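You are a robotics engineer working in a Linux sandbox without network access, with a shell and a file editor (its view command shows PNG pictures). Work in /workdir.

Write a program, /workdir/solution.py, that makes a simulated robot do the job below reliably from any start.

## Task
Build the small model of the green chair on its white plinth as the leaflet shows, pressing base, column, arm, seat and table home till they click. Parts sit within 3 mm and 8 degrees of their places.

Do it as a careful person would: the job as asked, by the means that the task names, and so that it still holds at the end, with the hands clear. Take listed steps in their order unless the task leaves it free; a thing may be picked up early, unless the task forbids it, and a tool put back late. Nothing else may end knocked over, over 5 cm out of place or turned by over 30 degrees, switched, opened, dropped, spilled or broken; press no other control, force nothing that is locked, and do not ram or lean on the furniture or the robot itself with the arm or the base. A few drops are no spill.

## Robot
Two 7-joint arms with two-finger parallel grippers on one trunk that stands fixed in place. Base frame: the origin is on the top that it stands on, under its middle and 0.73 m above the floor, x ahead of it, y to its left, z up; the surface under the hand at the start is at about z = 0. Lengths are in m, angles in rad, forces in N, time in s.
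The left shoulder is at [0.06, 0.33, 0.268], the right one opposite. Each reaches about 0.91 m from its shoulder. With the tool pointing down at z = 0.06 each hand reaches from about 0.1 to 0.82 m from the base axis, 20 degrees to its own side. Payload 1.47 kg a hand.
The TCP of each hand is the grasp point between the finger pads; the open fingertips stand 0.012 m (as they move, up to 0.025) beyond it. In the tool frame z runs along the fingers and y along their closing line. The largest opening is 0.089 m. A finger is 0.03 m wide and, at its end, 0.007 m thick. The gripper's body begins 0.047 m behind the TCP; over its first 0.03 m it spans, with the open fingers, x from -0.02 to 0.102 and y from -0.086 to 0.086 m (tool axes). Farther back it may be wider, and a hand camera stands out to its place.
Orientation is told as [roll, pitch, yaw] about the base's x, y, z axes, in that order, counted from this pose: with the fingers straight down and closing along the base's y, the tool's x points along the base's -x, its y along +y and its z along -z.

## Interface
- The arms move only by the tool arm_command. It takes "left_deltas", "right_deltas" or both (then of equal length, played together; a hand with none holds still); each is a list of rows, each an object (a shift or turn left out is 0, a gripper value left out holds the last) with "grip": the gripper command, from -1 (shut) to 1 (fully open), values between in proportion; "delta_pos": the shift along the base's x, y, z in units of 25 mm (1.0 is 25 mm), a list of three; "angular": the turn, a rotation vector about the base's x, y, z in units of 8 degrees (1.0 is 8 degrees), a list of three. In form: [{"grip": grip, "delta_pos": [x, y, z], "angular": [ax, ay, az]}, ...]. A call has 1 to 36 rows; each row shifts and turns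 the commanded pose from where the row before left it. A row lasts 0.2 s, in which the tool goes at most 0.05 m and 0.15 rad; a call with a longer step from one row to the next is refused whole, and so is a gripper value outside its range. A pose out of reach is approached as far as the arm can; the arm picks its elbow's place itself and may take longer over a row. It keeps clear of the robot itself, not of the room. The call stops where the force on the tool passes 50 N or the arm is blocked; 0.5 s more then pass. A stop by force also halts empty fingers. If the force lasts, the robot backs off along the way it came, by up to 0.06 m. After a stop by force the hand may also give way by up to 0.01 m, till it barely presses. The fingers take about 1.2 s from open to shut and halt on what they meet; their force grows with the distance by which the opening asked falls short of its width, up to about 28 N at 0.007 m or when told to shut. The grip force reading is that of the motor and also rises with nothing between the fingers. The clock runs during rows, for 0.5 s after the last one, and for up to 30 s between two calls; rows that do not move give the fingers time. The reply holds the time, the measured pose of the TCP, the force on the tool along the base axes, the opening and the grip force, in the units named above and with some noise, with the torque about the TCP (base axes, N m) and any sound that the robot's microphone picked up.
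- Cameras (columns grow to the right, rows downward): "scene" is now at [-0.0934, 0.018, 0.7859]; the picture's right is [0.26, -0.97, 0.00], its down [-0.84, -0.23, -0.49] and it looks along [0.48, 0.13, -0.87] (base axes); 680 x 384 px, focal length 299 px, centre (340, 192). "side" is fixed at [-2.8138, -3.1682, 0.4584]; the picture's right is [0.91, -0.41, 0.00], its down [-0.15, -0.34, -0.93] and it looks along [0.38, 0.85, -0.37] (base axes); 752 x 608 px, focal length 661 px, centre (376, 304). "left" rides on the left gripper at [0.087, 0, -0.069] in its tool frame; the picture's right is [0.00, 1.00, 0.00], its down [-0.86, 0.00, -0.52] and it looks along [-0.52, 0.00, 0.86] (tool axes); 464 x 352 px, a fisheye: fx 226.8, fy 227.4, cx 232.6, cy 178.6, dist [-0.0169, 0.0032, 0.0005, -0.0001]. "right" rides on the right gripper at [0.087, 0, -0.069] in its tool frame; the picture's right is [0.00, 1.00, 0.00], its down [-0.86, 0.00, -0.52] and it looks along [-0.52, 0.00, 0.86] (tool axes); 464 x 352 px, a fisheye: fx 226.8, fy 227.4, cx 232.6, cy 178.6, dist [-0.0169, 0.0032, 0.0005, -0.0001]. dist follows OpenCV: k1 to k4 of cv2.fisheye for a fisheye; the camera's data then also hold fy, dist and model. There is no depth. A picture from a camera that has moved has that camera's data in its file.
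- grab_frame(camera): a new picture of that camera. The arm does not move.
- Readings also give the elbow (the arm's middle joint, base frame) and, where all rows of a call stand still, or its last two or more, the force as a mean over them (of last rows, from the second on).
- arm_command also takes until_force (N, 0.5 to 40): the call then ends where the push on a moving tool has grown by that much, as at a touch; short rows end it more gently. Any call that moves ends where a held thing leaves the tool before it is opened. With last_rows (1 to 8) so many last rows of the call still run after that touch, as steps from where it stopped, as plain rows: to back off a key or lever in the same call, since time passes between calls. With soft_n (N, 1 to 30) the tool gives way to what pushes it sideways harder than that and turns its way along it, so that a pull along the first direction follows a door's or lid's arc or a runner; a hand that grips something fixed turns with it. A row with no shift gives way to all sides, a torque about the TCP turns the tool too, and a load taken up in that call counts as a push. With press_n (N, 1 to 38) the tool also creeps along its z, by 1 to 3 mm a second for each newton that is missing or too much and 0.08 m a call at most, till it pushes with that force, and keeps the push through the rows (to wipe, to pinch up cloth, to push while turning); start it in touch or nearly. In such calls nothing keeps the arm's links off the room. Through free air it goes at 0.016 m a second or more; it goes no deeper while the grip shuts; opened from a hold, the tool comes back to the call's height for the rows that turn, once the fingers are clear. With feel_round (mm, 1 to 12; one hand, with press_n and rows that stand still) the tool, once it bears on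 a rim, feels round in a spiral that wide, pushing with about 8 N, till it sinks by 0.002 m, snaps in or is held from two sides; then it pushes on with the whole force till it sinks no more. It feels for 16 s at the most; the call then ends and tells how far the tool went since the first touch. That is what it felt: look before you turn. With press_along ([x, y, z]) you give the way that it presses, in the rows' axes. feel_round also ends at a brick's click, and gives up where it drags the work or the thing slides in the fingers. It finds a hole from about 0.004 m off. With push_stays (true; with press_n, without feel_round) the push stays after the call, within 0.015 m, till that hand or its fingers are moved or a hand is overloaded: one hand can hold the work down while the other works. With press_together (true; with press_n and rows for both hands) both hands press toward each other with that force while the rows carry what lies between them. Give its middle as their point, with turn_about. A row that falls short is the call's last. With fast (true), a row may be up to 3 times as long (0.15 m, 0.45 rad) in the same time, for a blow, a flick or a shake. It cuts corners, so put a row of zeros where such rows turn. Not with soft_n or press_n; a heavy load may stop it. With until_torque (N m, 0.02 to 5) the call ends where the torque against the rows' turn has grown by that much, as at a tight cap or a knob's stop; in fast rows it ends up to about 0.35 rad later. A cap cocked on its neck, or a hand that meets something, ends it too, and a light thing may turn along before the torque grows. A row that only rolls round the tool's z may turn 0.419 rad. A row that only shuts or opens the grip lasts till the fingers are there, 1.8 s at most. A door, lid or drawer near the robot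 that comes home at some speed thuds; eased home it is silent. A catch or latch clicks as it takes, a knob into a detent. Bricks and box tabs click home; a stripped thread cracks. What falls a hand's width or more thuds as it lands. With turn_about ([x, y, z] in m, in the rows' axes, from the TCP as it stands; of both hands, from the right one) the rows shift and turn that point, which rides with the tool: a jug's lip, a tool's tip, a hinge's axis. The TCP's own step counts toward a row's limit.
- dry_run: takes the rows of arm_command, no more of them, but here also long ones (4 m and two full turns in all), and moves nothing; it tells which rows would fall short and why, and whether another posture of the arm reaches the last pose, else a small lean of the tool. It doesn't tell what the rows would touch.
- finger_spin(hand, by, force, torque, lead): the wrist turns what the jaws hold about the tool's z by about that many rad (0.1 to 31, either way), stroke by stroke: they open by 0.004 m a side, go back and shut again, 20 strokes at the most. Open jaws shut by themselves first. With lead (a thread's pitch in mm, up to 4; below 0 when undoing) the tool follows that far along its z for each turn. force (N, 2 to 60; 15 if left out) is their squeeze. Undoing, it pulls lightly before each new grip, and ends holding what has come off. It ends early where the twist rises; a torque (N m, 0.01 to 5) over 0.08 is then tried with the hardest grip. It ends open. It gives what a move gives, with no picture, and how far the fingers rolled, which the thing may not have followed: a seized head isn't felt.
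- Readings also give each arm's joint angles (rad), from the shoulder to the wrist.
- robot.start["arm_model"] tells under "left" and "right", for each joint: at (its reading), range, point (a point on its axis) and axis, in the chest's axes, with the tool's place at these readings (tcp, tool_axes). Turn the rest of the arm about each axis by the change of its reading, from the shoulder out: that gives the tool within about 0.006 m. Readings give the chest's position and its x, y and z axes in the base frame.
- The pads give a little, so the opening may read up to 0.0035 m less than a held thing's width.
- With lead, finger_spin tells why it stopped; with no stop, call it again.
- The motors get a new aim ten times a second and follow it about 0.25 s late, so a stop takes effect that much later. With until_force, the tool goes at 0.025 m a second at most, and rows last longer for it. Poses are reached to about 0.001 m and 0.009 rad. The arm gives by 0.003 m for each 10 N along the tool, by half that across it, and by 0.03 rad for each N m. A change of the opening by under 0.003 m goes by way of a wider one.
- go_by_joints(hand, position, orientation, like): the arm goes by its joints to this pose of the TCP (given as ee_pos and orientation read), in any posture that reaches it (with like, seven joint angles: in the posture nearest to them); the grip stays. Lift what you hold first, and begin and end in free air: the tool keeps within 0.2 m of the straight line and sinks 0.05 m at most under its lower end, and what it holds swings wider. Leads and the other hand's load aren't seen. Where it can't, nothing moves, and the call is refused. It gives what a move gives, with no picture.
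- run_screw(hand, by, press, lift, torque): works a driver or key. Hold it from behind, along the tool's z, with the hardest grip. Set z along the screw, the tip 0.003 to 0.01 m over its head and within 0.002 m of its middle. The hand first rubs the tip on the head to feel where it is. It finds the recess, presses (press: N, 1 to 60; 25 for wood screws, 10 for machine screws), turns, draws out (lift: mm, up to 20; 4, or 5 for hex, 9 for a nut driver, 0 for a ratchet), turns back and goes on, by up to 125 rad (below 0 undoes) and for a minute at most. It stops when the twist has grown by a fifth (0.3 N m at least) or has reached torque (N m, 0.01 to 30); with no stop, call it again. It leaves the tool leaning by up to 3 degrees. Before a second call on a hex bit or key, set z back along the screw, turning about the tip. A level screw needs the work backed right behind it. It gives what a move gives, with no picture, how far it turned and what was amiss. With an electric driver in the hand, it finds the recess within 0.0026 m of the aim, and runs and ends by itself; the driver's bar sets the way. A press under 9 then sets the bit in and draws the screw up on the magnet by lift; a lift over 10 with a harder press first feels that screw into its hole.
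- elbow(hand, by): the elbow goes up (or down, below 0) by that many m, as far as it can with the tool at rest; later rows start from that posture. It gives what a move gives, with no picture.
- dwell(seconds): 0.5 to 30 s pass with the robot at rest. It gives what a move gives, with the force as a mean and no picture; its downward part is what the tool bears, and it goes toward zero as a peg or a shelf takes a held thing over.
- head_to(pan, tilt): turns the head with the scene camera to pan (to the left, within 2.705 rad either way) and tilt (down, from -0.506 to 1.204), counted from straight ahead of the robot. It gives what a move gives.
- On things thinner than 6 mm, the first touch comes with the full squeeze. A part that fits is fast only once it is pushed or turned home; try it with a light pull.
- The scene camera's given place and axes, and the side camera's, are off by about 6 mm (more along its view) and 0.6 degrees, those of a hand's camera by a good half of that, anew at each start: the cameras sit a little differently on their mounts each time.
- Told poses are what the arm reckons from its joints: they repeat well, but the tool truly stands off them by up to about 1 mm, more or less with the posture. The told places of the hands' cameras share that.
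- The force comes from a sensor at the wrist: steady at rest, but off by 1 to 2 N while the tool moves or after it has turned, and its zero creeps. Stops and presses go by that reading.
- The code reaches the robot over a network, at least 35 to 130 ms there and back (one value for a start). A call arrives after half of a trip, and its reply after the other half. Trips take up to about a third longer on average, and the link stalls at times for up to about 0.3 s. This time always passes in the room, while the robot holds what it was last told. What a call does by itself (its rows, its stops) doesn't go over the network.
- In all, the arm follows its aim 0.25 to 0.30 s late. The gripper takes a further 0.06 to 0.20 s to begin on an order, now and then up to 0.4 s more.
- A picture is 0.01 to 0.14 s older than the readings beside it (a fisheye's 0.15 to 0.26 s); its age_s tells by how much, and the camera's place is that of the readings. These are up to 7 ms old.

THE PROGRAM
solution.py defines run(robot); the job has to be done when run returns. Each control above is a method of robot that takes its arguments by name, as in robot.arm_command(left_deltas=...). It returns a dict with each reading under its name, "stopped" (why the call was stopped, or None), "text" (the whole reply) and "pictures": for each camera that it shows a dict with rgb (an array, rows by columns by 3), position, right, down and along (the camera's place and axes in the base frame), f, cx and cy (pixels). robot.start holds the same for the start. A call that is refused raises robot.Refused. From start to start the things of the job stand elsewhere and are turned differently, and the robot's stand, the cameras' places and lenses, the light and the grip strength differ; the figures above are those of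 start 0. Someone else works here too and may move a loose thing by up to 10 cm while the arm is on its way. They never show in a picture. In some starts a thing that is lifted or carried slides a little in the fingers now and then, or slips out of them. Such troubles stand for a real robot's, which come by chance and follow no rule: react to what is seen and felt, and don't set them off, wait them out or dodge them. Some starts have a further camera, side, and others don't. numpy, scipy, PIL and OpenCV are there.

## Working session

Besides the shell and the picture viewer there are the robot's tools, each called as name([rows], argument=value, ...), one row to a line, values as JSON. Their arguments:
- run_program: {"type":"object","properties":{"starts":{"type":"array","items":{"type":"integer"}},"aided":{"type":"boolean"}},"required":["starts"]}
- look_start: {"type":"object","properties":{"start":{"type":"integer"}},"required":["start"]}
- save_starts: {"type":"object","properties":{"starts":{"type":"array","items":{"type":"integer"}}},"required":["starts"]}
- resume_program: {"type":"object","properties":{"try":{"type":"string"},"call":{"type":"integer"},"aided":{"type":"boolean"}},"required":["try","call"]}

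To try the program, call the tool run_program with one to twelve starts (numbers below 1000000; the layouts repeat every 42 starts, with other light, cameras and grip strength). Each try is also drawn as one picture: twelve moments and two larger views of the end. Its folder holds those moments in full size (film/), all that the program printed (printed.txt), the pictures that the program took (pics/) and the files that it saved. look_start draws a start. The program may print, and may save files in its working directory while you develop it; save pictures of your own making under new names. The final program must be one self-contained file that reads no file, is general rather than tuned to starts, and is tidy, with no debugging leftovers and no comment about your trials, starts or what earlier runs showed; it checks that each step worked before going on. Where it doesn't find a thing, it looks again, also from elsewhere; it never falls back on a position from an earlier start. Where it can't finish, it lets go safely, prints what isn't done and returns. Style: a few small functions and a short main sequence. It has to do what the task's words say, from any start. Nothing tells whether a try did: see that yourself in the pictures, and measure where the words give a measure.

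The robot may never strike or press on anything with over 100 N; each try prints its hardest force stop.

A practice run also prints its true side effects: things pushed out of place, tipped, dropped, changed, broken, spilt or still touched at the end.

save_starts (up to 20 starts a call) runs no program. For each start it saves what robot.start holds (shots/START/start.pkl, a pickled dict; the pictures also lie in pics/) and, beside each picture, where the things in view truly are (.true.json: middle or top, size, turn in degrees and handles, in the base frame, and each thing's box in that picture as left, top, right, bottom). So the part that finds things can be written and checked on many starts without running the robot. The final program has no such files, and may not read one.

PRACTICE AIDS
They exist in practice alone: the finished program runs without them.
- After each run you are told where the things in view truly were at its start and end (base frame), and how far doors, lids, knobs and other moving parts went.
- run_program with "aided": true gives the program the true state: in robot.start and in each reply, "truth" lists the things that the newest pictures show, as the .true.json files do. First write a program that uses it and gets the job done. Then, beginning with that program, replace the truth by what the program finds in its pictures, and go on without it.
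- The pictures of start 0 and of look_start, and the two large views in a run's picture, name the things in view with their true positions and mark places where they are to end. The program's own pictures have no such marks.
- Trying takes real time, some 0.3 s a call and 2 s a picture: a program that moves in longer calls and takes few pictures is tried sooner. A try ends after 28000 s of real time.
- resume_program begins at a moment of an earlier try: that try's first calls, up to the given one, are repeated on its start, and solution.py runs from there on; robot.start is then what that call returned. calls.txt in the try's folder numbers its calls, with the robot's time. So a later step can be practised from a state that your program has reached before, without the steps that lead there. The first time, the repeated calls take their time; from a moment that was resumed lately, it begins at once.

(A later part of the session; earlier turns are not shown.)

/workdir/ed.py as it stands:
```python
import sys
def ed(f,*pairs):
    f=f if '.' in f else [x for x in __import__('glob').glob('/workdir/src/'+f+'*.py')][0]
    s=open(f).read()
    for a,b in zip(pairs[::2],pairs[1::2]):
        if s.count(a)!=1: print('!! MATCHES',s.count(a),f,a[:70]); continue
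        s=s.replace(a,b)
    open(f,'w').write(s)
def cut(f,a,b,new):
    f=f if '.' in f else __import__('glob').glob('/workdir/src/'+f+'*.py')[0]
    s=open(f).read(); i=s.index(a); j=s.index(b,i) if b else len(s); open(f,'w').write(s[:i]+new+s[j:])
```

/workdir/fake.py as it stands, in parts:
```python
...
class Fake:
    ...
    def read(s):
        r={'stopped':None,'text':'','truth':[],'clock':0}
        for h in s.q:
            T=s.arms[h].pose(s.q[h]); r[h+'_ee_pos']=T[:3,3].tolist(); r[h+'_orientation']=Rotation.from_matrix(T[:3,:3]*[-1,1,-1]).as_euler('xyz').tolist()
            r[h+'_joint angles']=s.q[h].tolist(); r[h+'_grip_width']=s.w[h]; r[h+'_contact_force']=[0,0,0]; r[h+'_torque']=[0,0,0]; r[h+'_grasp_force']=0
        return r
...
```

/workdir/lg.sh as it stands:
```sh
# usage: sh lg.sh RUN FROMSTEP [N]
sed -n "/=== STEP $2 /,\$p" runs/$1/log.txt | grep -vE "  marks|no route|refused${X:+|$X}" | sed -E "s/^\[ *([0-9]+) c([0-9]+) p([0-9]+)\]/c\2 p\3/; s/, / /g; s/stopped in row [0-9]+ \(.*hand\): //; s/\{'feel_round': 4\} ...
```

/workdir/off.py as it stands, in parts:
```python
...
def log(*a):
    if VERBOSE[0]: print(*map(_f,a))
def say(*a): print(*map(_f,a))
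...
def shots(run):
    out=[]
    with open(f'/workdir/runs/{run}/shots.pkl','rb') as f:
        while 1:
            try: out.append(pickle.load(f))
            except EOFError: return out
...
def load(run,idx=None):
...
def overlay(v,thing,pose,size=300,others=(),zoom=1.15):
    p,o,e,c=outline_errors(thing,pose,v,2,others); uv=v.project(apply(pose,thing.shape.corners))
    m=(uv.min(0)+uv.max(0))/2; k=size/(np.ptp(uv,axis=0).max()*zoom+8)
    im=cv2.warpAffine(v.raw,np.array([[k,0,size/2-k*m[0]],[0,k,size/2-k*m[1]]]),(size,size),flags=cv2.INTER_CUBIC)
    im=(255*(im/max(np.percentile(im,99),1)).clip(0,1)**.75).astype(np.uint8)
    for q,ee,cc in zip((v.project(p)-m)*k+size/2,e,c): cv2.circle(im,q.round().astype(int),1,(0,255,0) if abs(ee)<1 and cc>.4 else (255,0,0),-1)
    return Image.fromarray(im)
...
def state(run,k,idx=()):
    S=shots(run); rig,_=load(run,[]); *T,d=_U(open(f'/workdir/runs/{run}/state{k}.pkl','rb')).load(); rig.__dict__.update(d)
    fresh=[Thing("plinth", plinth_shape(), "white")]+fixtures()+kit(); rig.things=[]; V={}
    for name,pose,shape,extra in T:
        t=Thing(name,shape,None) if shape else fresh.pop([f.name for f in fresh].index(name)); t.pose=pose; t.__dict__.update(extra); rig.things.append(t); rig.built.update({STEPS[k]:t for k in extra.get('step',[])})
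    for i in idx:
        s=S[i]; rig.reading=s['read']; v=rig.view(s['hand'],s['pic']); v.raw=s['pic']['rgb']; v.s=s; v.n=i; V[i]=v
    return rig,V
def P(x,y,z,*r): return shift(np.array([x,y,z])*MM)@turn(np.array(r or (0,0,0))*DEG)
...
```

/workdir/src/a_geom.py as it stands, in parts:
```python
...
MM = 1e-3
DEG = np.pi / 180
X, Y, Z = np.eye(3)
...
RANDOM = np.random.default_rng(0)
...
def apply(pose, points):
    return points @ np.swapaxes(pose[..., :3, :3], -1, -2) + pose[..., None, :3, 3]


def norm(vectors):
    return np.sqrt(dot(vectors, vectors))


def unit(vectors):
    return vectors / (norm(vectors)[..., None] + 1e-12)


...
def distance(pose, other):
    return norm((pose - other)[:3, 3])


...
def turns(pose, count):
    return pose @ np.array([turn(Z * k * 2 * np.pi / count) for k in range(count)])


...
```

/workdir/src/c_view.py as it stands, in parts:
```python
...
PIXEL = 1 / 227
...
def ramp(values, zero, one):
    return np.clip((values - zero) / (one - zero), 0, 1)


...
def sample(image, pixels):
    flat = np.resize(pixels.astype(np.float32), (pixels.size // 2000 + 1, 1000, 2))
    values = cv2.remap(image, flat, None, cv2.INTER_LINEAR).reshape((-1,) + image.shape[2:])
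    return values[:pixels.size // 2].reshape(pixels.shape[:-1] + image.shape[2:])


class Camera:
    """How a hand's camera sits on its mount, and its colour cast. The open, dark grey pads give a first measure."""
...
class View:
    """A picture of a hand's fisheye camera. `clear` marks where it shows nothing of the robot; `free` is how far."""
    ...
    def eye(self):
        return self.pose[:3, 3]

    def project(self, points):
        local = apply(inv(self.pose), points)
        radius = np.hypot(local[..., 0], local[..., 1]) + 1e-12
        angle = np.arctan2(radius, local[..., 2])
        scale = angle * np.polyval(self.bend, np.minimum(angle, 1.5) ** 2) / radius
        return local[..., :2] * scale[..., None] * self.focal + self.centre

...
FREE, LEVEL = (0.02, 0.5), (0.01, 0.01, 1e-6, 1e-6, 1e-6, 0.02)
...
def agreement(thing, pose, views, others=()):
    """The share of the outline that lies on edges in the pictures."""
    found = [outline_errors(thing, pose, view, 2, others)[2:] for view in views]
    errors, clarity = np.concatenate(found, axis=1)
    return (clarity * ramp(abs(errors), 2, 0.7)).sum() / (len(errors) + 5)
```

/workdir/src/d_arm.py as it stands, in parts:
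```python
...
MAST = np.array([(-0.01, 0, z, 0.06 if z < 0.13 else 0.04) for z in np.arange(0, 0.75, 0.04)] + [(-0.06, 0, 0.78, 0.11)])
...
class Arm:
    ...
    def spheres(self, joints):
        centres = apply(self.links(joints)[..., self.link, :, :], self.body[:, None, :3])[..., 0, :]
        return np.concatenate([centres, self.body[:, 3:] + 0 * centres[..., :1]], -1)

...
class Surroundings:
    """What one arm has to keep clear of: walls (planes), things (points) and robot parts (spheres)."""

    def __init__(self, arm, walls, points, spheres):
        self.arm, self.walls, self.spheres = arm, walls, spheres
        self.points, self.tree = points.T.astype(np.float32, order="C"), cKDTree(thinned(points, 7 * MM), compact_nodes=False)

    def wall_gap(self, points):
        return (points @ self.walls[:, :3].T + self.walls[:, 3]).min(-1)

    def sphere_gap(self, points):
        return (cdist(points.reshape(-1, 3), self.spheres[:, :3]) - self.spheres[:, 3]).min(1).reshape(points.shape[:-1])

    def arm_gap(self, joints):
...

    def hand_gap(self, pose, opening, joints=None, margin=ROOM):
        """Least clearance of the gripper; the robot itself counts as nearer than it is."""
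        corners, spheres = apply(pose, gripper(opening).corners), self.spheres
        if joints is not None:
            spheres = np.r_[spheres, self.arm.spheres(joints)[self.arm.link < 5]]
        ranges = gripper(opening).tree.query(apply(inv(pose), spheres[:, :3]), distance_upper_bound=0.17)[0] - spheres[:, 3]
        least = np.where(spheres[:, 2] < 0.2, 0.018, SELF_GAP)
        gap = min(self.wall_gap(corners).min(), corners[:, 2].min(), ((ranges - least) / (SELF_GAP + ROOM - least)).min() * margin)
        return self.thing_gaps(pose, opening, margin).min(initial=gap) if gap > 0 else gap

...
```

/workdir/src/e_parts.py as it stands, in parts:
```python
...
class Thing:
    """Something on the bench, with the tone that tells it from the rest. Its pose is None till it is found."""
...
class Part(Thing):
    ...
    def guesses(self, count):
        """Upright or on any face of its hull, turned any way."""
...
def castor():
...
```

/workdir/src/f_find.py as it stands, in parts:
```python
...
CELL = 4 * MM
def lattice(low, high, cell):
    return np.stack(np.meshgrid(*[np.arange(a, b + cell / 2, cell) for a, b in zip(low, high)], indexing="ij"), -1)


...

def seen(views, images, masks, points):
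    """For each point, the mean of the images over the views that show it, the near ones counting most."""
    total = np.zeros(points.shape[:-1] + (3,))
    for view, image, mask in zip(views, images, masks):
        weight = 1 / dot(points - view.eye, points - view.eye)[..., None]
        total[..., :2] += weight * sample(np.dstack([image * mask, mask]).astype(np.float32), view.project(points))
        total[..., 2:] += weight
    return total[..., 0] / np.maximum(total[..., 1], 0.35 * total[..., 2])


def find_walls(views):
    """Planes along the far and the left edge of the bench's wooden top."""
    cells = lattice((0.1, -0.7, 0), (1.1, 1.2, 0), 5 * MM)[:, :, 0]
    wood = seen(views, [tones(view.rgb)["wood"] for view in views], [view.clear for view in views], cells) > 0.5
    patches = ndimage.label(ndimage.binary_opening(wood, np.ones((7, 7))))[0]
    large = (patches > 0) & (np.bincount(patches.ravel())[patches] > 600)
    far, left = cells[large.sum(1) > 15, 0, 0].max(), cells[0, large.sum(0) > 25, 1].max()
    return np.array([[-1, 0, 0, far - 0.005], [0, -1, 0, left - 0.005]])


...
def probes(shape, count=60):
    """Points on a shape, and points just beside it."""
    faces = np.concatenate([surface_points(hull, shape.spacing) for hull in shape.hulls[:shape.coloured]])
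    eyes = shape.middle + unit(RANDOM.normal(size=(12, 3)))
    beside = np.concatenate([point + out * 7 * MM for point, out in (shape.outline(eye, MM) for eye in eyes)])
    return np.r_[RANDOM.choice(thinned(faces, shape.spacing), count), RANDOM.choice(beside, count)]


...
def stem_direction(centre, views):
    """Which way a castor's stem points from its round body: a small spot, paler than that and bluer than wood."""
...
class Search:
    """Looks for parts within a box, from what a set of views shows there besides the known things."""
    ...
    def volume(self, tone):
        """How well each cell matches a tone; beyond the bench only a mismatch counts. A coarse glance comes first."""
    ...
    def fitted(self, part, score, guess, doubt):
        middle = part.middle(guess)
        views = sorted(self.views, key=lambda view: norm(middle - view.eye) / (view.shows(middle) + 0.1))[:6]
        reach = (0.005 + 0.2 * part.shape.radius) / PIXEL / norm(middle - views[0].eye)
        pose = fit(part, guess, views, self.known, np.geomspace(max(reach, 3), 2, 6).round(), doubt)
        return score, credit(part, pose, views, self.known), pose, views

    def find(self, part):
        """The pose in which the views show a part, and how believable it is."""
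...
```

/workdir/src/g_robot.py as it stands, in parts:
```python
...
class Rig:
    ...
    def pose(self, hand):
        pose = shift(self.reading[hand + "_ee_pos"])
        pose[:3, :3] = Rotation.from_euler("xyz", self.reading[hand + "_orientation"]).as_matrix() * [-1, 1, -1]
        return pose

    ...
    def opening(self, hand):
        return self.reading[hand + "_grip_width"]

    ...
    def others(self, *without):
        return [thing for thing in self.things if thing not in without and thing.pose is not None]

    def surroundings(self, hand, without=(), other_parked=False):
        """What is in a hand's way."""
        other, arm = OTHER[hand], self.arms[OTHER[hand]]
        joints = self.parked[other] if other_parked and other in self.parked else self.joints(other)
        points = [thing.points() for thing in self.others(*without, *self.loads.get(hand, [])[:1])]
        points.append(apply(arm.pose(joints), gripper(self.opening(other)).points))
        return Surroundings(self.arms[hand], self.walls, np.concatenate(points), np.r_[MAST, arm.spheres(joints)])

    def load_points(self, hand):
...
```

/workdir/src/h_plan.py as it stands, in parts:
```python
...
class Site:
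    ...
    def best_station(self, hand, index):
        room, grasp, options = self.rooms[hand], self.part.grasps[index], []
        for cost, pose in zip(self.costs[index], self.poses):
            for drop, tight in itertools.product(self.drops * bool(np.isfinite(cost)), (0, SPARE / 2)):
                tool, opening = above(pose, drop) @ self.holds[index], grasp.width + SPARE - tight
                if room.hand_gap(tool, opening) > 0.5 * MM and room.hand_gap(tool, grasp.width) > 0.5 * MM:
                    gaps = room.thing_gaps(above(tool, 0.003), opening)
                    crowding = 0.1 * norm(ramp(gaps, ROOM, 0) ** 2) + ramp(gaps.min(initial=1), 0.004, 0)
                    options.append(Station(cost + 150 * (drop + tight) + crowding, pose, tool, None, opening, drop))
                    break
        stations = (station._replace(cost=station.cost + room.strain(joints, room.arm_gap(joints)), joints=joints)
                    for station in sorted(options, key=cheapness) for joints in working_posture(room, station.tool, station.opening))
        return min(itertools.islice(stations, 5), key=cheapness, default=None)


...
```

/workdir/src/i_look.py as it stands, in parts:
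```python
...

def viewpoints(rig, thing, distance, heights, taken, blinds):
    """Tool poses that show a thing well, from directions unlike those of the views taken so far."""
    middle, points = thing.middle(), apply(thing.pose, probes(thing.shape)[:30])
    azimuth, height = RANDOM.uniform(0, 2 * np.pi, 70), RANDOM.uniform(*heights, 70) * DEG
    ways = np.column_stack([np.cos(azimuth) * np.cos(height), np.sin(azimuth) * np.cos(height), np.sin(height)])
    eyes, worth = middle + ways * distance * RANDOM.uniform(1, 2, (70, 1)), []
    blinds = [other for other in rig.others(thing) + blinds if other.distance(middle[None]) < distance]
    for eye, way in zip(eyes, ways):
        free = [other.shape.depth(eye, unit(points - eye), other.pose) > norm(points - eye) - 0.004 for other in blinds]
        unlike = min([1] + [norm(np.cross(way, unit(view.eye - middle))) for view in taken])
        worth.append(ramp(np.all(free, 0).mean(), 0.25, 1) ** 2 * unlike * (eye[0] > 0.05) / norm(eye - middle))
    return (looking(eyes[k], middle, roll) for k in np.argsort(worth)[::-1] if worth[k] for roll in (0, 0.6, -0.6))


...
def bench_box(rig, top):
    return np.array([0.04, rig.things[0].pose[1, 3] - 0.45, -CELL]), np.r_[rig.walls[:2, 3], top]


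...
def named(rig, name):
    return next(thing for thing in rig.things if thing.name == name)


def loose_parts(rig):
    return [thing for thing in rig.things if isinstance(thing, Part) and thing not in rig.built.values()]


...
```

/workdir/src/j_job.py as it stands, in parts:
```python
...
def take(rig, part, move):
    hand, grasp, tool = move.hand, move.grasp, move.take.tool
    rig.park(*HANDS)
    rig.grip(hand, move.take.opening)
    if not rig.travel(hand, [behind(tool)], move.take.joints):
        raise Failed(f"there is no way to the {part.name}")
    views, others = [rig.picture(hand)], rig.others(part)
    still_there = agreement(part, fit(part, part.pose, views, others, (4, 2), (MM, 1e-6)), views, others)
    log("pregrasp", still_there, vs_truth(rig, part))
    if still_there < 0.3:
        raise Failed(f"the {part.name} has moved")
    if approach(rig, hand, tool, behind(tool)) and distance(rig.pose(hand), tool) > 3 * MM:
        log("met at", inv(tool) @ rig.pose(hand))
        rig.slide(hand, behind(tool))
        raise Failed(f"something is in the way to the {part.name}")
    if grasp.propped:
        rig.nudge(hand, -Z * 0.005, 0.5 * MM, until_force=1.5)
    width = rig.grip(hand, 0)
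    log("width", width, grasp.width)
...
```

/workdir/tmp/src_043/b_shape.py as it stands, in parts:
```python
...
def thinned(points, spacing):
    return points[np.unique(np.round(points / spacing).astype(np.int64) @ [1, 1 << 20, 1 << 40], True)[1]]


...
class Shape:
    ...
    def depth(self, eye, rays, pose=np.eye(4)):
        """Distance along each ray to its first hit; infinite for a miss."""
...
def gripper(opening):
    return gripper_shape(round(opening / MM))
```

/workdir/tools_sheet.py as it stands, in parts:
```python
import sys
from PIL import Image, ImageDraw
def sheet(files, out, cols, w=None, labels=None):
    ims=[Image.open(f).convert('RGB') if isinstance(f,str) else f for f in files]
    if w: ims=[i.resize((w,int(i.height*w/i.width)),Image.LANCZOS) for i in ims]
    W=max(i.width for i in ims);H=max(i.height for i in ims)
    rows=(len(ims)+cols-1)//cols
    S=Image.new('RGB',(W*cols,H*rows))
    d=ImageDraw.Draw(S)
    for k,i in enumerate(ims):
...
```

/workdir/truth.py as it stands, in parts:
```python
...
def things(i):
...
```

```bash
cd /workdir && export OMP_NUM_THREADS=1; X="sits|check|in hand|vs truth|stem|\] (seat|table|star|bottle|swing|tablet|column|sign)|lowered" W=190 sh lg.sh 050_start33 1 200 | sed -n '/p13[0-9] /,/p245 /p' | head -44; grep -E "p(93|107)\] move" runs/050_start32/log.txt | cut -c1-220;  grep -E "p86\] move" runs/049_start30/log.txt | cut -c1-220; grep -E "p66\] move" runs/050_start37/log.txt | cut -c1-220; grep -E "p7[12]\] (move|pre|castor)" runs/050_start35/log.txt | cut -c1-220
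```

```text
c525 p130 castor 0.46 0.66 <[569.7 -194.2 0.5] [-6.6 0.7 -8.0]>
c545 p134 castor 9.60e-06 0.76 <[259.3 356.7 17.1] [48.6 45.2 -71.7]> 9.60e-06 0.21 <[257.3 344.6 20.6] [31.8 2.7 -129.5]>
c545 p134 move castor False 8.73 left take 1.45 45° leave 2.64 23° 0.00 <[-23.7 2.1 17.9] [153.3 8.4 63.5]> <[524.1 376.9 1.4] [-9.7 24.1 72.7]>
c552 p135 pregrasp 0.61 [0.1 0.2 0.1] t90/90
c555 p135 width 0.01 0.02
c586 p140 castor 0.52 0.68 <[283.7 100.7 0.1] [7.1 5.7 -152.7]>
c586 p140 move castor True 1.40 right take 0.76 20° leave 0.34 20° 0 <[0.9 0.0 32.1] [177.3 -0.0 -31.3]> <[433.9 180.0 16.0] [0.0 -0.0 -45.0]>
c593 p141 pregrasp 0 [-111.9 -124.1 -0.2] t0/0
c593 p141 FAILED the castor has moved 
c620 p145 castor 0.29 0.80 <[526.6 373.5 1.1] [-5.4 16.2 70.3]>
c620 p145 move castor True 0.43 left take 0.19 10° leave 0.23 10° 0 <[3.8 0.0 30.7] [-0.0 -170.0 -0.0]> <[433.9 180.0 16.0] [0.0 0.0 -60.0]>
c630 p146 pregrasp 0.54 [1.0 -0.4 -0.1] t0/0
c633 p146 width 0.01 0.01
c652 p149 === STEP 3 castor cpu 362.7
c673 p153 castor 0 0 <[259.3 355.8 15.0] [32.9 42.4 -70.4]>
c688 p158 castor 0.39 0.60 <[388.2 223.3 11.9] [123.3 29.1 66.0]>
c705 p161 castor 0.51 0.44 <[397.9 222.6 2.6] [-10.0 -35.1 108.2]>
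c705 p161 move castor True 2.05 right take 0.59 6° leave -0.09 20° -0.00 <[19.0 0.0 36.0] [177.3 -0.0 -31.3]> <[344.4 151.0 16.0] [0.0 -0.0 75.0]>
c713 p162 pregrasp 0.57 [-0.2 -3.2 0.3] t14/0
c716 p162 STOPPED arm_command the held thing left the tool; the commanded pose is now the measured one
c716 p162 width 0 0.00
c718 p162 FAILED the fingers did not close on the castor as they should 
c737 p166 castor 0.48 0.73 <[283.5 99.7 -0.0] [3.9 -5.6 -135.3]>
c737 p166 move castor True 2.52 right take 2.28 10° leave -0.06 10° -0.00 <[4.2 0.0 32.6] [179.3 -0.0 -15.7]> <[344.4 151.0 16.0] [0.0 -0.0 30.0]>
c744 p167 pregrasp 0.79 [-0.1 0.2 -0.2] t0/0
c746 p167 met at <[-1.0 -0.3 -5.9] [0.0 -0.0 0.0]>
c747 p167 FAILED something is in the way to the castor 
c768 p171 castor 0.45 0.71 <[284.8 99.2 0.9] [11.3 -12.0 -141.3]>
c768 p171 move castor True 2.47 right take 1.96 10° leave -0.08 10° -0.00 <[-2.7 0.0 33.9] [179.3 -0.0 -15.7]> <[344.4 151.0 16.0] [0.0 -0.0 120.0]>
c775 p172 pregrasp 0.20 [0.1 -0.0 -0.1] t0/0
c775 p172 FAILED the castor has moved 
c793 p176 castor 0.43 0.74 <[570.2 -193.9 0.4] [-0.9 -3.9 -158.2]>
c793 p176 move castor True -0.01 right take 0.02 0° leave -0.03 0° -0.00 <[0.0 0.0 31.0] [0.0 180.0 0.0]> <[344.4 151.0 16.0] [0.0 -0.0 30.0]>
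c798 p177 pregrasp 0.84 [0.2 -0.5 -0.1] t0/0
c801 p177 width 0.01 0.01
c826 p181 === STEP 4 castor cpu 412.7
c896 p201 castor 0.30 0.76 <[281.7 107.9 8.0] [91.2 -19.9 47.1]>
c896 p201 castor 0.13 0.77 <[282.8 97.3 1.5] [-19.1 -21.1 -133.5]>
c896 p201 FAILED the castor is nowhere to be seen 
c914 p205 castor 0.00 0.69 <[283.5 99.4 0.9] [3.5 -3.3 -137.6]>
c914 p205 move castor True 1.07 right take 0.57 10° leave -0.08 10° -0.00 <[-2.7 0.0 33.9] [179.3 -0.0 -15.7]> <[344.4 57.0 16.0] [0.0 -0.0 120.0]>
c922 p206 pregrasp 0.15 [-0.1 -0.1 -0.1] t0/0
c922 p206 FAILED the castor has moved 
c990 p226 castor 0.13 0.78 <[282.9 101.3 -1.3] [-2.2 12.0 -137.0]>
[ 949 c456 p93] move castor True 5.349 right take 2.757 60° leave 1.576 30° 0.002 <[21.5, 0.0, 24.3] [173.9, -0.0, -46.6]> <[433.8, 27.1, 16.0] [-0.0, -0.0, -90.1]>
[1120 c550 p107] move castor True 6.307 right take 3.715 60° leave 1.576 30° 0.002 <[21.5, 0.0, 24.3] [173.9, -0.0, -46.6]> <[433.8, 27.1, 16.0] [-0.0, -0.0, -90.1]>
[ 910 c424 p86] move castor True 3.24 left take 0.921 50° leave 1.104 40° 0.002 <[20.5, 0.0, 25.5] [169.1, -0.0, -61.6]> <[345.1, 256.3, 16.0] [-0.0, 0.0, -0.1]>
[ 551 c294 p66] move castor True 0.706 right take 0.2975 20° leave 0.4085 20° 0 <[7.5, 0.0, 29.7] [-0.0, -160.0, -0.0]> <[344.4, 250.3, 16.0] [-0.0, 0.0, -15.0]>
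[ 582 c341 p71] castor 0.3381 0.7104 <[285.0, 110.6, -0.5] [4.6, 1.7, -136.9]> 0.3381 0.639 <[291.5, 107.2, 11.3] [-7.7, -119.4, -26.3]>
[ 586 c341 p71] move castor True 1.172 right take 0.8031 10° leave 0.07907 10° -0.002 <[-3.1, 0.0, 31.9] [179.3, -0.0, -15.7]> <[433.4, 28.1, 16.0] [0.0, -0.0, 45.0]>
[ 599 c349 p72] pregrasp 0.005362 [-0.4, 0.1, -0.2] t0/0
```

```bash
cd /workdir && export OMP_NUM_THREADS=1; cat > tmp/pg.py <<'E'
import sys; sys.path.insert(0,'/workdir')
from off import *
ims=[]
def add(run,k,i,p,zoom=3):
    rig,V=state(run,k,[i]); v=V[i]; uv=v.project(np.array([p])*MM)[0]
    im=cv2.warpAffine(v.raw,np.array([[zoom,0,130-zoom*uv[0]],[0,zoom,130-zoom*uv[1]]]),(260,260),flags=cv2.INTER_CUBIC)
    ims.append(Image.fromarray((255*(im/np.percentile(im,99.5)).clip(0,1)**.8).astype(np.uint8)[::-1,::-1]))
for i in (141,167,172,206): add('050_start33',3,i,(284,100,10))
add('050_start35',4,72,(285,110,10))
for i in (95,96,97,98,100): add('050_start32',5,i,(434,27,70),4)
for i in (88,89,90): add('049_start30',4,i,(345,256,70),4)
for i in (68,69): add('050_start37',3,i,(344,250,50),3)
sheet(ims,'tmp/a.png',5)
for run,idx in (('050_start32',(94,95,97,98,101,104,109,112)),('049_start30',(87,88,91,94)),('050_start37',(67,68,69,70))):
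    S=shots(run)
    for i in idx: print(run,i,[(np.round(np.array(t['centre'])*1e3).astype(int).tolist(),t.get('tilt',0)) for t in S[i]['truth'] or [] if 'castor' in t['name'] and t['centre'][2]>.035])
E
python tmp/pg.py; X="sits|check|stem" W=150 sh lg.sh 050_start32 5 22 | tail -16
```

```text
050_start32 94 [([433, 27, 74], 1)]
050_start32 95 [([434, 27, 74], 1)]
050_start32 97 [([434, 27, 71], 3)]
050_start32 98 [([434, 27, 71], 3)]
050_start32 101 [([434, 27, 71], 9)]
050_start32 104 []
050_start32 109 [([434, 27, 74], 1)]
050_start32 112 [([434, 28, 71], 9)]
049_start30 87 [([346, 256, 75], 2)]
049_start30 88 [([346, 256, 75], 2)]
049_start30 91 [([345, 254, 71], 2)]
049_start30 94 [([344, 257, 71], 5)]
050_start37 67 [([344, 250, 73], 0)]
050_start37 68 [([340, 252, 73], 1)]
050_start37 69 [([344, 249, 72], 1)]
050_start37 70 []
c486 p97    vs truth [-0.3 0.4 0.1] t2/1
c488 p97 lowered [0.37 -0.34 6.46] [0.2 0.2 0.4]
c489 p97 felt 2 [0.47 -0.04 6.46] [-0.38 -0.06 -1.39] [-0.4 0.1 0.9] None
c501 p100 in hand 0.53 0.59 <[0.0 0.0 -0.2] [0.1 -5.5 -0.0]>
c501 p100    vs truth [0.3 1.0 0.2] t5/3
c503 p100 lowered [0.93 0.71 8.75] [0.3 0.1 0.3]
c504 p100 felt 2 [0.03 1.41 8.45] [0.07 -0.07 -0.74] [-0.4 0.2 2.6] None
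c515 p103 in hand 0.68 0.70 <[-0.2 0.1 0.6] [-0.1 1.7 0.1]>
c515 p103    vs truth [0.5 0.5 0.7] t1/9
c517 p103 lowered [-0.39 0.37 8.48] [0.1 0.0 0.6]
c518 p103 felt 2 [-0.49 1.17 8.28] [-0.07 -0.02 -0.84] [-0.8 0.1 3.2] None
c532 p103 FAILED the castor does not go into its place 
c550 p107 castor 0.53 0.71 <[179.4 -26.7 6.1] [36.5 71.3 117.8]>
c550 p107 move castor True 6.30 right take 3.71 60° leave 1.57 30° 0.00 <[21.5 0.0 24.3] [173.9 -0.0 -46.6]> <[433.8 27.1 16.0] [-0.0 -0.0 -90.1]>
c557 p108 pregrasp 0.78 [-0.5 -0.1 0.1] t90/90
c560 p108 width 0.01 0.01/workdir/tmp/pg.py:7: RuntimeWarning: invalid value encountered in divide
  ims.append(Image.fromarray((255*(im/np.percentile(im,99.5)).clip(0,1)**.8).astype(np.uint8)[::-1,::-1]))
/workdir/tmp/pg.py:7: RuntimeWarning: invalid value encountered in cast
  ims.append(Image.fromarray((255*(im/np.percentile(im,99.5)).clip(0,1)**.8).astype(np.uint8)[::-1,::-1]))
```

View /workdir/tmp/a.png

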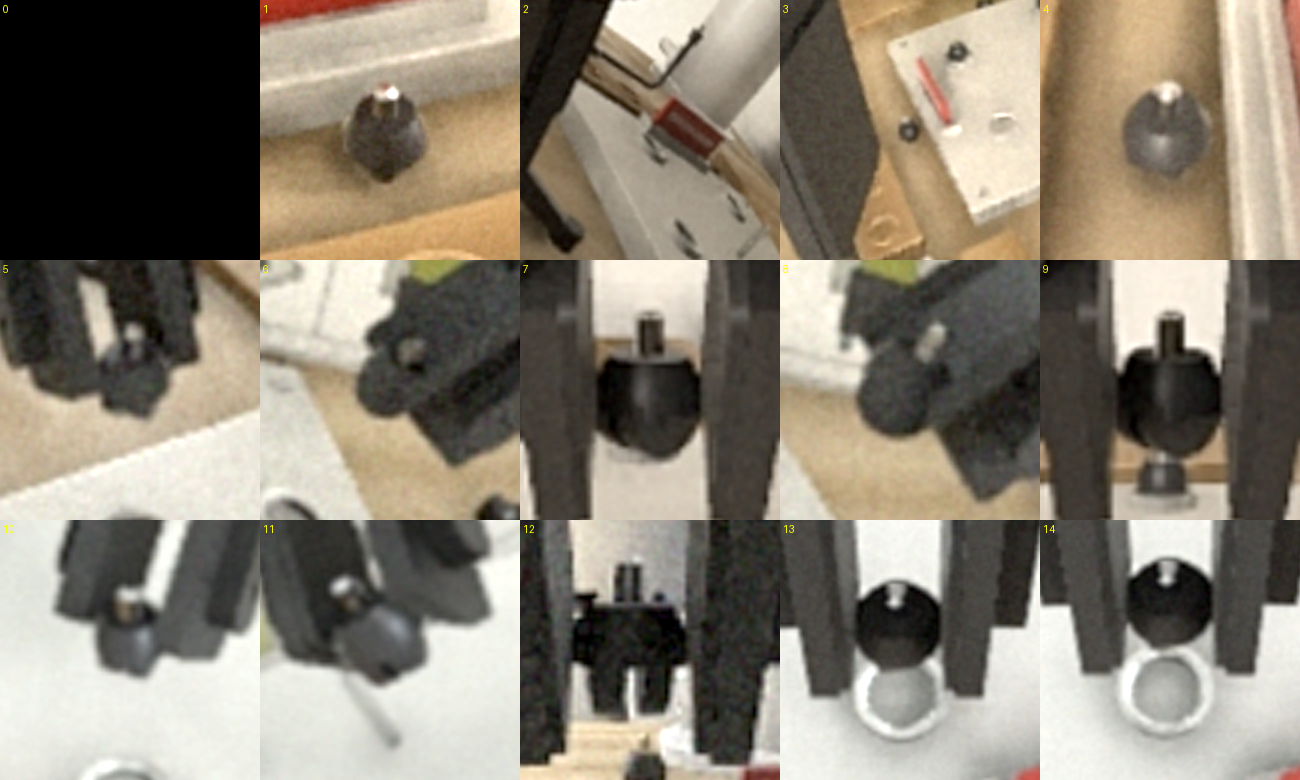

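```bash
cd /workdir && export OMP_NUM_THREADS=1; cat > tmp/pg.py <<'E'
import sys; sys.path.insert(0,'/workdir')
from off import *
ims=[]
def add(run,k,i,pose):
    rig,V=state(run,k,[i]); v=V[i]; c=castor(); others=[t for t in rig.others() if t.name!='castor' or distance(t.pose,pose)>.02]
    ims.append(overlay(v,c,pose,260,others,3).rotate(180)); print(run,i,agreement(c,pose,[v],others),agreement(c,pose,[v]), [ (t.name,np.round(t.pose[:3,3]*1e3).tolist()) for t in rig.others() if distance(t.pose,pose)<.03])
for i,k in ((140,2),(166,3),(171,3),(205,4)): add('050_start33',k,i,P(283.6,100,0))
add('050_start35',4,71,P(285,110.6,0))
sheet(ims,'tmp/a.png',5)
E
python tmp/pg.py; grep -E "STEP [1-6]" runs/050_start33/log.txt runs/050_start35/log.txt | cut -c1-70;  sed -n '/^48[6-9] /p' runs/050_start32/moves.txt | cut -c1-200
```

```text
050_start33 140 0.0 0.0040097479201463854 [('sign', [309.0, 104.0, 14.0]), ('castor', [284.0, 100.0, 0.0])]
050_start33 166 0.7947055087125097 0.7947055087125097 [('sign', [309.0, 104.0, 14.0]), ('castor', [283.0, 100.0, -0.0])]
050_start33 171 0.11356132849049158 0.057122701509440224 [('sign', [309.0, 104.0, 14.0]), ('castor', [283.0, 100.0, -0.0])]
050_start33 205 0.10637925351977129 0.03865884170050534 [('sign', [309.0, 104.0, 14.0]), ('castor', [283.0, 100.0, 0.0])]
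050_start35 71 0.00356450779526396 0.0008729406845544392 [('sign', [310.0, 104.0, 14.0]), ('castor', [284.0, 110.0, 0.0])]
runs/050_start33/log.txt:[ 545 c227 p68] === STEP 1 castor cpu 152.8
runs/050_start33/log.txt:[ 788 c348 p86] === STEP 2 castor cpu 222
runs/050_start33/log.txt:[1310 c652 p149] === STEP 3 castor cpu 362.7
runs/050_start33/log.txt:[1578 c826 p181] === STEP 4 castor cpu 412.7
runs/050_start33/log.txt:[2148 c1145 p254] === STEP 5 castor cpu 547.1
runs/050_start33/log.txt:[2403 c1310 p290] === STEP 6 star base cpu 59
runs/050_start33/log.txt:[2812 c1544 p329] === STEP 10 table cpu 628.5
runs/050_start33/log.txt:[2961 c1642 p348] === STEP 11 tablet cpu 652.
runs/050_start33/log.txt:[3034 c1693 p357] === STEP 12 bottle cpu 657.
runs/050_start35/log.txt:[ 308 c131 p37] === STEP 1 castor cpu 63.78
runs/050_start35/log.txt:[ 366 c174 p44] === STEP 2 castor cpu 72.28
runs/050_start35/log.txt:[ 436 c228 p53] === STEP 3 castor cpu 78.61
runs/050_start35/log.txt:[ 504 c276 p60] === STEP 4 castor cpu 89.6
runs/050_start35/log.txt:[ 560 c320 p67] === STEP 5 castor cpu 95.2
runs/050_start35/log.txt:[ 704 c425 p87] === STEP 6 star base cpu 113.
487 arm_command right <[434.0, 4.6, 48.6] [-108.9, 108.9, 31.6]> [-0.1, -0.1, -0.1] w16.5 {'until_force': 5} 
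488 arm_command right <[434.0, 4.2, 45.4] [-109.0, 108.8, 31.8]> [0.2, 0.2, 0.4] w16.5 {'until_force': 3} stopped in row 5 (right hand): the force on the tool changed by as much as was asked; the comm
489 arm_command right <[434.1, 4.5, 45.4] [-107.5, 110.2, 31.1]> [-0.4, 0.1, 0.9] w16.5 {'press_n': 2, 'feel_round': 4} 
```

View /workdir/tmp/a.png

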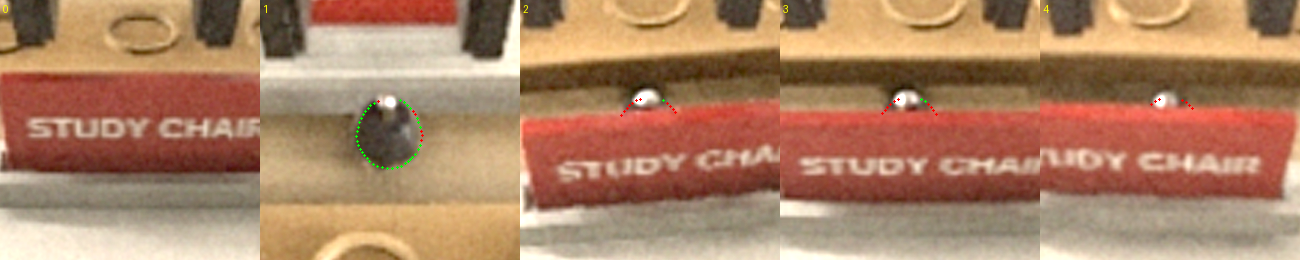

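```bash
cd /workdir && export OMP_NUM_THREADS=1; cat > tmp/rs.py <<'E'
import sys; sys.path.insert(0,'/workdir')
from off import *
rig,V=state('050_start29',5,list(range(131,151))+list(range(183,203)))
A=[V[i] for i in range(131,151)]; B=[V[i] for i in range(183,203)]
col=named(rig,'column'); c=[p for p in loose_parts(rig) if p.name=='castor'][0]
low,high=bench_box(rig,.104)
S=Search(A,low,high,rig.others(col,c),rig.walls); say('old col',col.pose,*S.fitted(col,0,col.pose,FREE)[:3],*S.fitted(col,0,col.pose,LEVEL)[:3])
col.pose=P(267.0,332.9,16.6,-10.9,-116.4,-116.5)
S=Search(B,low,high,rig.others(col,c),rig.walls); say('col found',*S.find(col)); col.pose=S.find(col)[0]
S=Search(B,low,high,rig.others(c),rig.walls)
say('true castor',*S.fitted(c,0,P(422,401,12),FREE)[:3])
for g in S.guesses(c,0): say(g[0],g[1])
vol=S.volume('black'); i=np.round((np.array([.422,.401,.02])-low)/CELL).astype(int); print(vol[i[0]-2:i[0]+3,i[1]-2:i[1]+3,i[2]])
sheet([overlay(v,c,P(422,401,12),130,rig.others(c),4) for v in B],'tmp/a.png',10)
E
python tmp/rs.py 2>&1 | head -40
```

```text
old col <[281.7, 344.0, 8.5] [-0.4, -0.4, -0.5]> 0 0.1727 <[282.1, 340.8, 57.4] [-4.6, -2.1, 8.6]> 0 0.3974 <[283.0, 341.7, 8.5] [-0.4, -0.4, -0.5]>
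col found <[267.2, 333.0, 18.6] [-72.8, 66.5, 73.3]> 0.897
true castor 0 0.4955 <[421.3, 398.9, 14.4] [-6.9, 11.6, 5.8]>
0.2004 <[278.9, 483.2, 2.8] [42.6, 34.8, -94.6]>
0.2004 <[81.4, 4.1, 103.2] [94.3, -57.0, -103.1]>
0.1933 <[66.8, 5.5, 106.3] [43.0, 104.2, 52.6]>
0.1907 <[78.2, 7.1, 91.6] [2.0, -14.8, -75.3]>
0.1891 <[67.5, 6.3, 106.7] [32.5, 113.5, 5.8]>
0.1689 <[63.2, 16.7, 104.1] [-98.0, 77.8, -99.4]>
0.1507 <[62.5, 8.1, 98.6] [60.0, 115.4, 106.0]>
0.1445 <[68.6, 19.7, 95.7] [107.5, 55.0, -48.2]>
0.1429 <[70.0, 22.5, 90.0] [84.2, 34.0, -63.8]>
[[0.   0.   0.   0.   0.  ]
 [0.   0.   0.   0.13 0.  ]
 [0.   0.   0.   0.52 0.  ]
 [0.   0.   0.   0.06 0.  ]
 [0.   0.   0.   0.   0.  ]]
```

View /workdir/tmp/a.png

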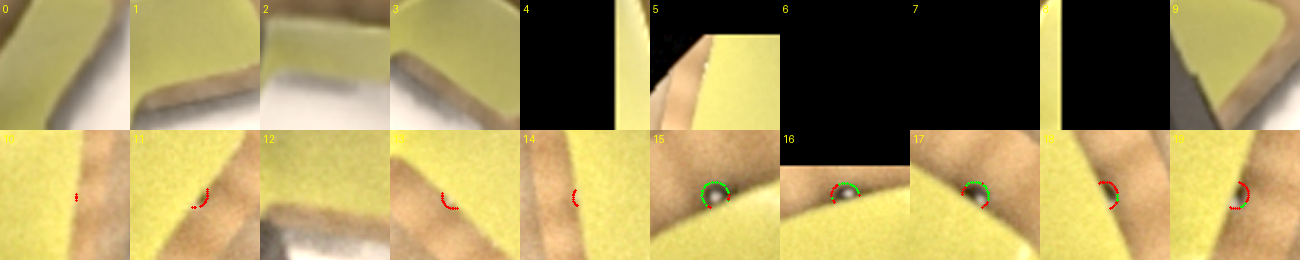

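```bash
cd /workdir && cp -r src tmp/src_050 && export OMP_NUM_THREADS=1; python - <<'E'
from ed import *
# fingers' corners against true shapes
ed('d','''    """What one arm has to keep clear of: walls (planes), things (points) and robot parts (spheres)."""

    def __init__(self, arm, walls, points, spheres):
        self.arm, self.walls, self.spheres = arm, walls, spheres
''','''    """What one arm has to keep clear of: walls (planes), things (mostly as points) and robot parts (spheres)."""

    def __init__(self, arm, walls, things, spheres):
        self.arm, self.walls, self.things, self.spheres = arm, walls, things, spheres
        points = np.concatenate([thing.points() for thing in things])
''','''    def hand_gap(self''','''    def tip_gap(self, pose, opening):
        """Least clearance of the fingers' corners, which are slim enough to pass between the points of things."""
        tips = apply(pose, np.concatenate([hull.points[:4] for hull in gripper(opening).hulls[:3:2]]))
        near = [thing for thing in self.things if norm(thing.middle() - pose[:3, 3]) < thing.shape.radius + 0.06]
        return min([thing.distance(tips).min() for thing in near], default=1)

    def hand_gap(self''')
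ed('g','''        points = [thing.points() for thing in self.others(*without, *self.loads.get(hand, [])[:1])]
        points.append(apply(arm.pose(joints), gripper(self.opening(other)).points))
        return Surroundings(self.arms[hand], self.walls, np.concatenate(points), np.r_[MAST, arm.spheres(joints)])
''','''        things = self.others(*without, *self.loads.get(hand, [])[:1])
        things.append(Thing("hand", gripper(self.opening(other)), None, arm.pose(joints)))
        return Surroundings(self.arms[hand], self.walls, things, np.r_[MAST, arm.spheres(joints)])
''')
ed('h','''                if room.hand_gap(tool, opening) > 0.5 * MM and room.hand_gap(tool, grasp.width) > 0.5 * MM:
''','''                if all(room.hand_gap(tool, width) > 0.5 * MM and room.tip_gap(tool, width) > 0 for width in (opening, grasp.width)):
''')
# visibility
ed('i','''def viewpoints(rig, thing, distance, heights, taken, blinds):
    """Tool poses that show a thing well, from directions unlike those of the views taken so far."""
    middle, points = thing.middle(), apply(thing.pose, probes(thing.shape)[:30])
    azimuth, height = RANDOM''','''def in_sight(thing, eye, blinds):
    """The share of a thing that other things do not hide from an eye."""
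    rays = apply(thing.pose, probes(thing.shape)[:30]) - eye
    return np.all([other.shape.depth(eye, unit(rays), other.pose) > norm(rays) - 0.004 for other in blinds], 0).mean()


def viewpoints(rig, thing, distance, heights, taken, blinds):
    """Tool poses that show a thing well, from directions unlike those of the views taken so far."""
    middle, azimuth, height = thing.middle(), RANDOM''','''        free = [other.shape.depth(eye, unit(points - eye), other.pose) > norm(points - eye) - 0.004 for other in blinds]
''','','''ramp(np.all(free, 0).mean(), 0.25, 1)''','''ramp(in_sight(thing, eye, blinds), 0.25, 1)''')
ed('j','''    if still_there < 0.3:
''','''    if still_there < 0.3 and in_sight(part, views[0].eye, others) > 0.6:
''')
E
cat > tmp/rs.py <<'E'
import sys; sys.path.insert(0,'/workdir')
from off import *
import off
rig,V=state('050_start29',5,list(range(183,203)))
B=[V[i] for i in range(183,203)]
col=named(rig,'column'); c=[p for p in loose_parts(rig) if p.name=='castor'][0]
col.pose=P(267.2,333.0,18.6,-72.8,66.5,73.3)
src=open('/workdir/src/f_find.py').read(); i=src.index('def seen'); body=src[i:src.index('def find_walls')]
for top in (.104,.068):
  for share in ('0.35','0.15'):
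    exec(body.replace('0.35',share),off.__dict__)
    low,high=bench_box(rig,top); S=Search(B,low,high,rig.others(c),rig.walls)
    print(top,share,[(round(g[0],2),np.round(c.middle(g[1])*1e3).astype(int).tolist()) for g in S.guesses(c,.1)[1:7]])
E
python tmp/rs.py 2>&1 | sed 's/np.float..//g' | head
```

```text
0.104 0.35 [((0.21), [74, 7, 102]), ((0.18), [72, 12, 104]), ((0.21), [71, 7, 102]), ((0.07), [71, 20, 85]), ((0.07), [423, 401, 22]), ((0.15), [68, 16, 93])]
0.104 0.15 [((0.29), [72, 5, 102]), ((0.26), [68, -7, 92]), ((0.26), [71, 2, 96]), ((0.15), [60, 30, 80]), ((0.14), [63, 18, 83]), ((0.23), [71, 12, 93])]
0.068 0.35 [((0.07), [420, 401, 24]), ((0.05), [64, 19, 73]), ((0.05), [62, 20, 65]), ((0.05), [47, 30, 13]), ((0.04), [408, -156, 10]), ((0.03), [425, -128, 15])]
0.068 0.15 [((0.16), [565, 61, 73]), ((0.14), [51, 40, 75]), ((0.13), [54, 36, 82]), ((0.12), [61, 20, 60]), ((0.12), [61, 16, 64]), ((0.11), [56, 29, 32])]
```

```bash
cd /workdir && export OMP_NUM_THREADS=1; cat > tmp/cst.py <<'E'
# collects castor close-up sets with truth -> tmp/cst.pkl
import sys; sys.path.insert(0,'/workdir')
from off import *
import re
R=[]
for p in sorted(glob.glob('runs/04[6-9]_*/log.txt')+glob.glob('runs/05*/log.txt')):
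    run=p[5:-8]
    if not os.path.exists(f'runs/{run}/shots.pkl'): continue
    rows=[(int(m[1]),float(m[2]),eval(m[3]),eval(m[4])) for l in open(p) if (m:=re.search(r'p(\d+)\] castor \S+ (\S+) <(\[[^]]*\]) (\[[^]]*\])>',l))]
    rows=[r for r in rows if r[0]>28 and r[1]>.4]
    rig,V=state(run,0,sorted({i for r in rows for i in range(r[0]-4,r[0])}))
    for n,sure,xyz,rv in rows:
        vs=[V[i] for i in range(n-4,n)]; pose=P(*xyz,*rv); c=apply(pose,8*MM*Z[None])[0]
        if max(norm(v.eye-c) for v in vs)>.29: continue
        T=[t for v in vs for t in v.s['truth'] or [] if t['name']=='model castor' and norm(t['centre']-c)<.012]
        if not T: continue
        R.append(dict(run=run,n=n,sure=sure,pose=pose,true=T[-1],views=[(v.s['pic'],v.camera.mount,v.camera.white) for v in vs]))
pickle.dump(R,open('tmp/cst.pkl','wb')); print(len(R))
E
python tmp/cst.py; cat > tmp/cst2.py <<'E'
import sys; sys.path.insert(0,'/workdir')
from off import *
R=pickle.load(open('tmp/cst.pkl','rb'))
def mk(r):
    out=[]
    for pic,m,w in r['views']:
        c=Camera.__new__(Camera); c.mount,c.white=m,w; v=View(pic,c); v.raw=pic['rgb']; out.append(v)
    return out
if __name__=='__main__':
  ims=[];cs=castor();E=[]
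  for k,r in enumerate(R):
    vs=mk(r); c=apply(r['pose'],8*MM*Z[None])[0]; t=np.arccos(stem_direction(c,vs)[2])/DEG; tt=r['true'].get('tilt',0); E.append((t,tt))
    if abs(t-tt)>22:
        print(k,r['run'],r['n'],round(t),tt,np.round(c*1e3),round(r['sure'],2))
        for v in vs:
            z=110/(.036/PIXEL/norm(v.eye-c)); uv=v.project(c[None])[0]; im=cv2.warpAffine(v.raw,np.array([[z,0,55-z*uv[0]],[0,z,55-z*uv[1]]]),(110,110),flags=cv2.INTER_CUBIC); ims.append(Image.fromarray(im[::-1,::-1]))
  sheet(ims[:96],'tmp/a.png',12); E=np.array(E); print(np.histogram(E[E[:,1]==0,0],range(0,100,6))[0],np.histogram(E[E[:,1]==90,0],range(0,140,10))[0])
E
python tmp/cst2.py | head -40
```

```text
237
132 049_start21 79 43 90 [282.  13.   7.] 0.6
133 049_start21 84 15 90 [283.  16.   7.] 0.58
186 050_start29 102 52 0 [279. 481.   8.] 0.73
187 050_start29 128 55 0 [280. 480.  10.] 0.76
188 050_start29 131 60 0 [279. 481.   8.] 0.72
199 050_start33 72 38 90 [283. 202.   8.] 0.66
[125  69   2   0   0   0   0   0   1   2   0   0   0   0   0   0] [ 0  1  0  1  1  0  0  1 26  0  0  0  0]
```

View /workdir/tmp/a.png

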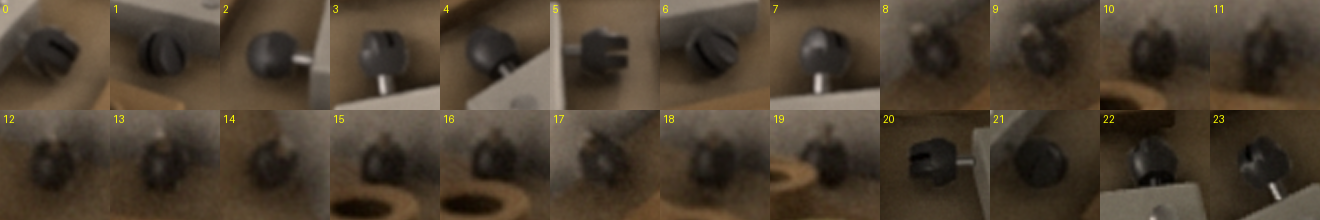

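```bash
cd /workdir && export OMP_NUM_THREADS=1; cat > tmp/cst3.py <<'E'
import sys; sys.path.insert(0,'/workdir/tmp')
from cst2 import *
ways = thinned(unit(lattice(-np.ones(3), np.ones(3), 2 / 15).reshape(-1, 3)), 0.06)
F=[]
for r in R:
    views=mk(r); centre=apply(r['pose'],8*MM*Z[None])[0]; f=np.zeros((4,len(ways)))
    for view in views:
        image, half = view.rgb @ np.float32([-0.6, 0, 1]), round(5 * MM / PIXEL / norm(view.eye - centre))
        lines = [cv2.line(np.zeros([2 * half + 1] * 2, np.uint8), half - end, half + end, 1) for end in (half * turns(np.eye(4), 16)[:8, :2, 0]).round().astype(int)]
        spots = image - np.max([cv2.morphologyEx(image, cv2.MORPH_OPEN, line) for line in lines], 0)
        sight=unit(centre - view.eye)
        shine = sample(cv2.GaussianBlur(spots.clip(0, 0.3), (0, 0), 1), view.project(centre + ways * 0.013)) ** 0.5
        f[0] += (shine - np.median(shine)) * (ways @ sight < 0.7) / len(views)
        side=unit(np.cross(ways,sight))*.004
        for k,(im,rad) in enumerate(((image,.011),(view.rgb[...,2].copy(),.011),(image,.012))):
            a,b,c=(sample(im,view.project(centre+ways*rad+s*side)) for s in (-1,0,1)); g=(b-np.maximum(a,c)).clip(0,.3)**.5
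            f[k+1]+=(g-np.median(g))*(ways@sight<.7)/len(views)
    F.append(f)
F=np.array(F); tt=np.array([r['true'].get('tilt',0) for r in R]); pickle.dump((F,tt,ways),open('tmp/cst3.pkl','wb'))
E
python tmp/cst3.py; cat > tmp/cst4.py <<'E'
import pickle,numpy as np
np.set_printoptions(precision=2,suppress=True,linewidth=200)
F,tt,ways=pickle.load(open('tmp/cst3.pkl','rb')); T=np.degrees(np.arccos(ways[:,2]))
for w in ((1,0,0,0),(0,1,0,0),(0,0,1,0),(0,0,0,1),(.5,.5,0,0),(.5,0,.5,0),(.5,0,0,.5),(.7,.3,0,0)):
    S=np.einsum('k,nkw->nw',w,F); m=S[:,T<18].max(1)-S[:,(T>78)&(T<136)].max(1)
    print(w,'up',np.sort(m[tt<30])[:7],'lying',np.sort(m[tt>30])[::-1][:6])
E
python tmp/cst4.py
```

```text
(1, 0, 0, 0) up [-0.04 -0.    0.01  0.1   0.11  0.13  0.13] lying [-0.   -0.04 -0.06 -0.07 -0.09 -0.1 ]
(0, 1, 0, 0) up [-0.    0.    0.03  0.04  0.05  0.05  0.05] lying [-0.08 -0.1  -0.12 -0.12 -0.13 -0.16]
(0, 0, 1, 0) up [-0.06 -0.02  0.    0.    0.01  0.03  0.04] lying [-0.1  -0.1  -0.11 -0.13 -0.13 -0.14]
(0, 0, 0, 1) up [0.03 0.06 0.07 0.07 0.07 0.09 0.09] lying [-0.06 -0.08 -0.1  -0.11 -0.12 -0.14]
(0.5, 0.5, 0, 0) up [-0.01  0.04  0.05  0.06  0.09  0.11  0.11] lying [-0.07 -0.07 -0.08 -0.08 -0.08 -0.1 ]
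(0.5, 0, 0.5, 0) up [-0.04  0.07  0.07  0.07  0.07  0.1   0.1 ] lying [-0.07 -0.08 -0.08 -0.08 -0.09 -0.1 ]
(0.5, 0, 0, 0.5) up [0.   0.04 0.06 0.1  0.11 0.12 0.12] lying [-0.05 -0.06 -0.08 -0.08 -0.09 -0.11]
(0.7, 0.3, 0, 0) up [-0.02  0.03  0.03  0.07  0.12  0.13  0.13] lying [-0.03 -0.07 -0.07 -0.08 -0.08 -0.08]
```

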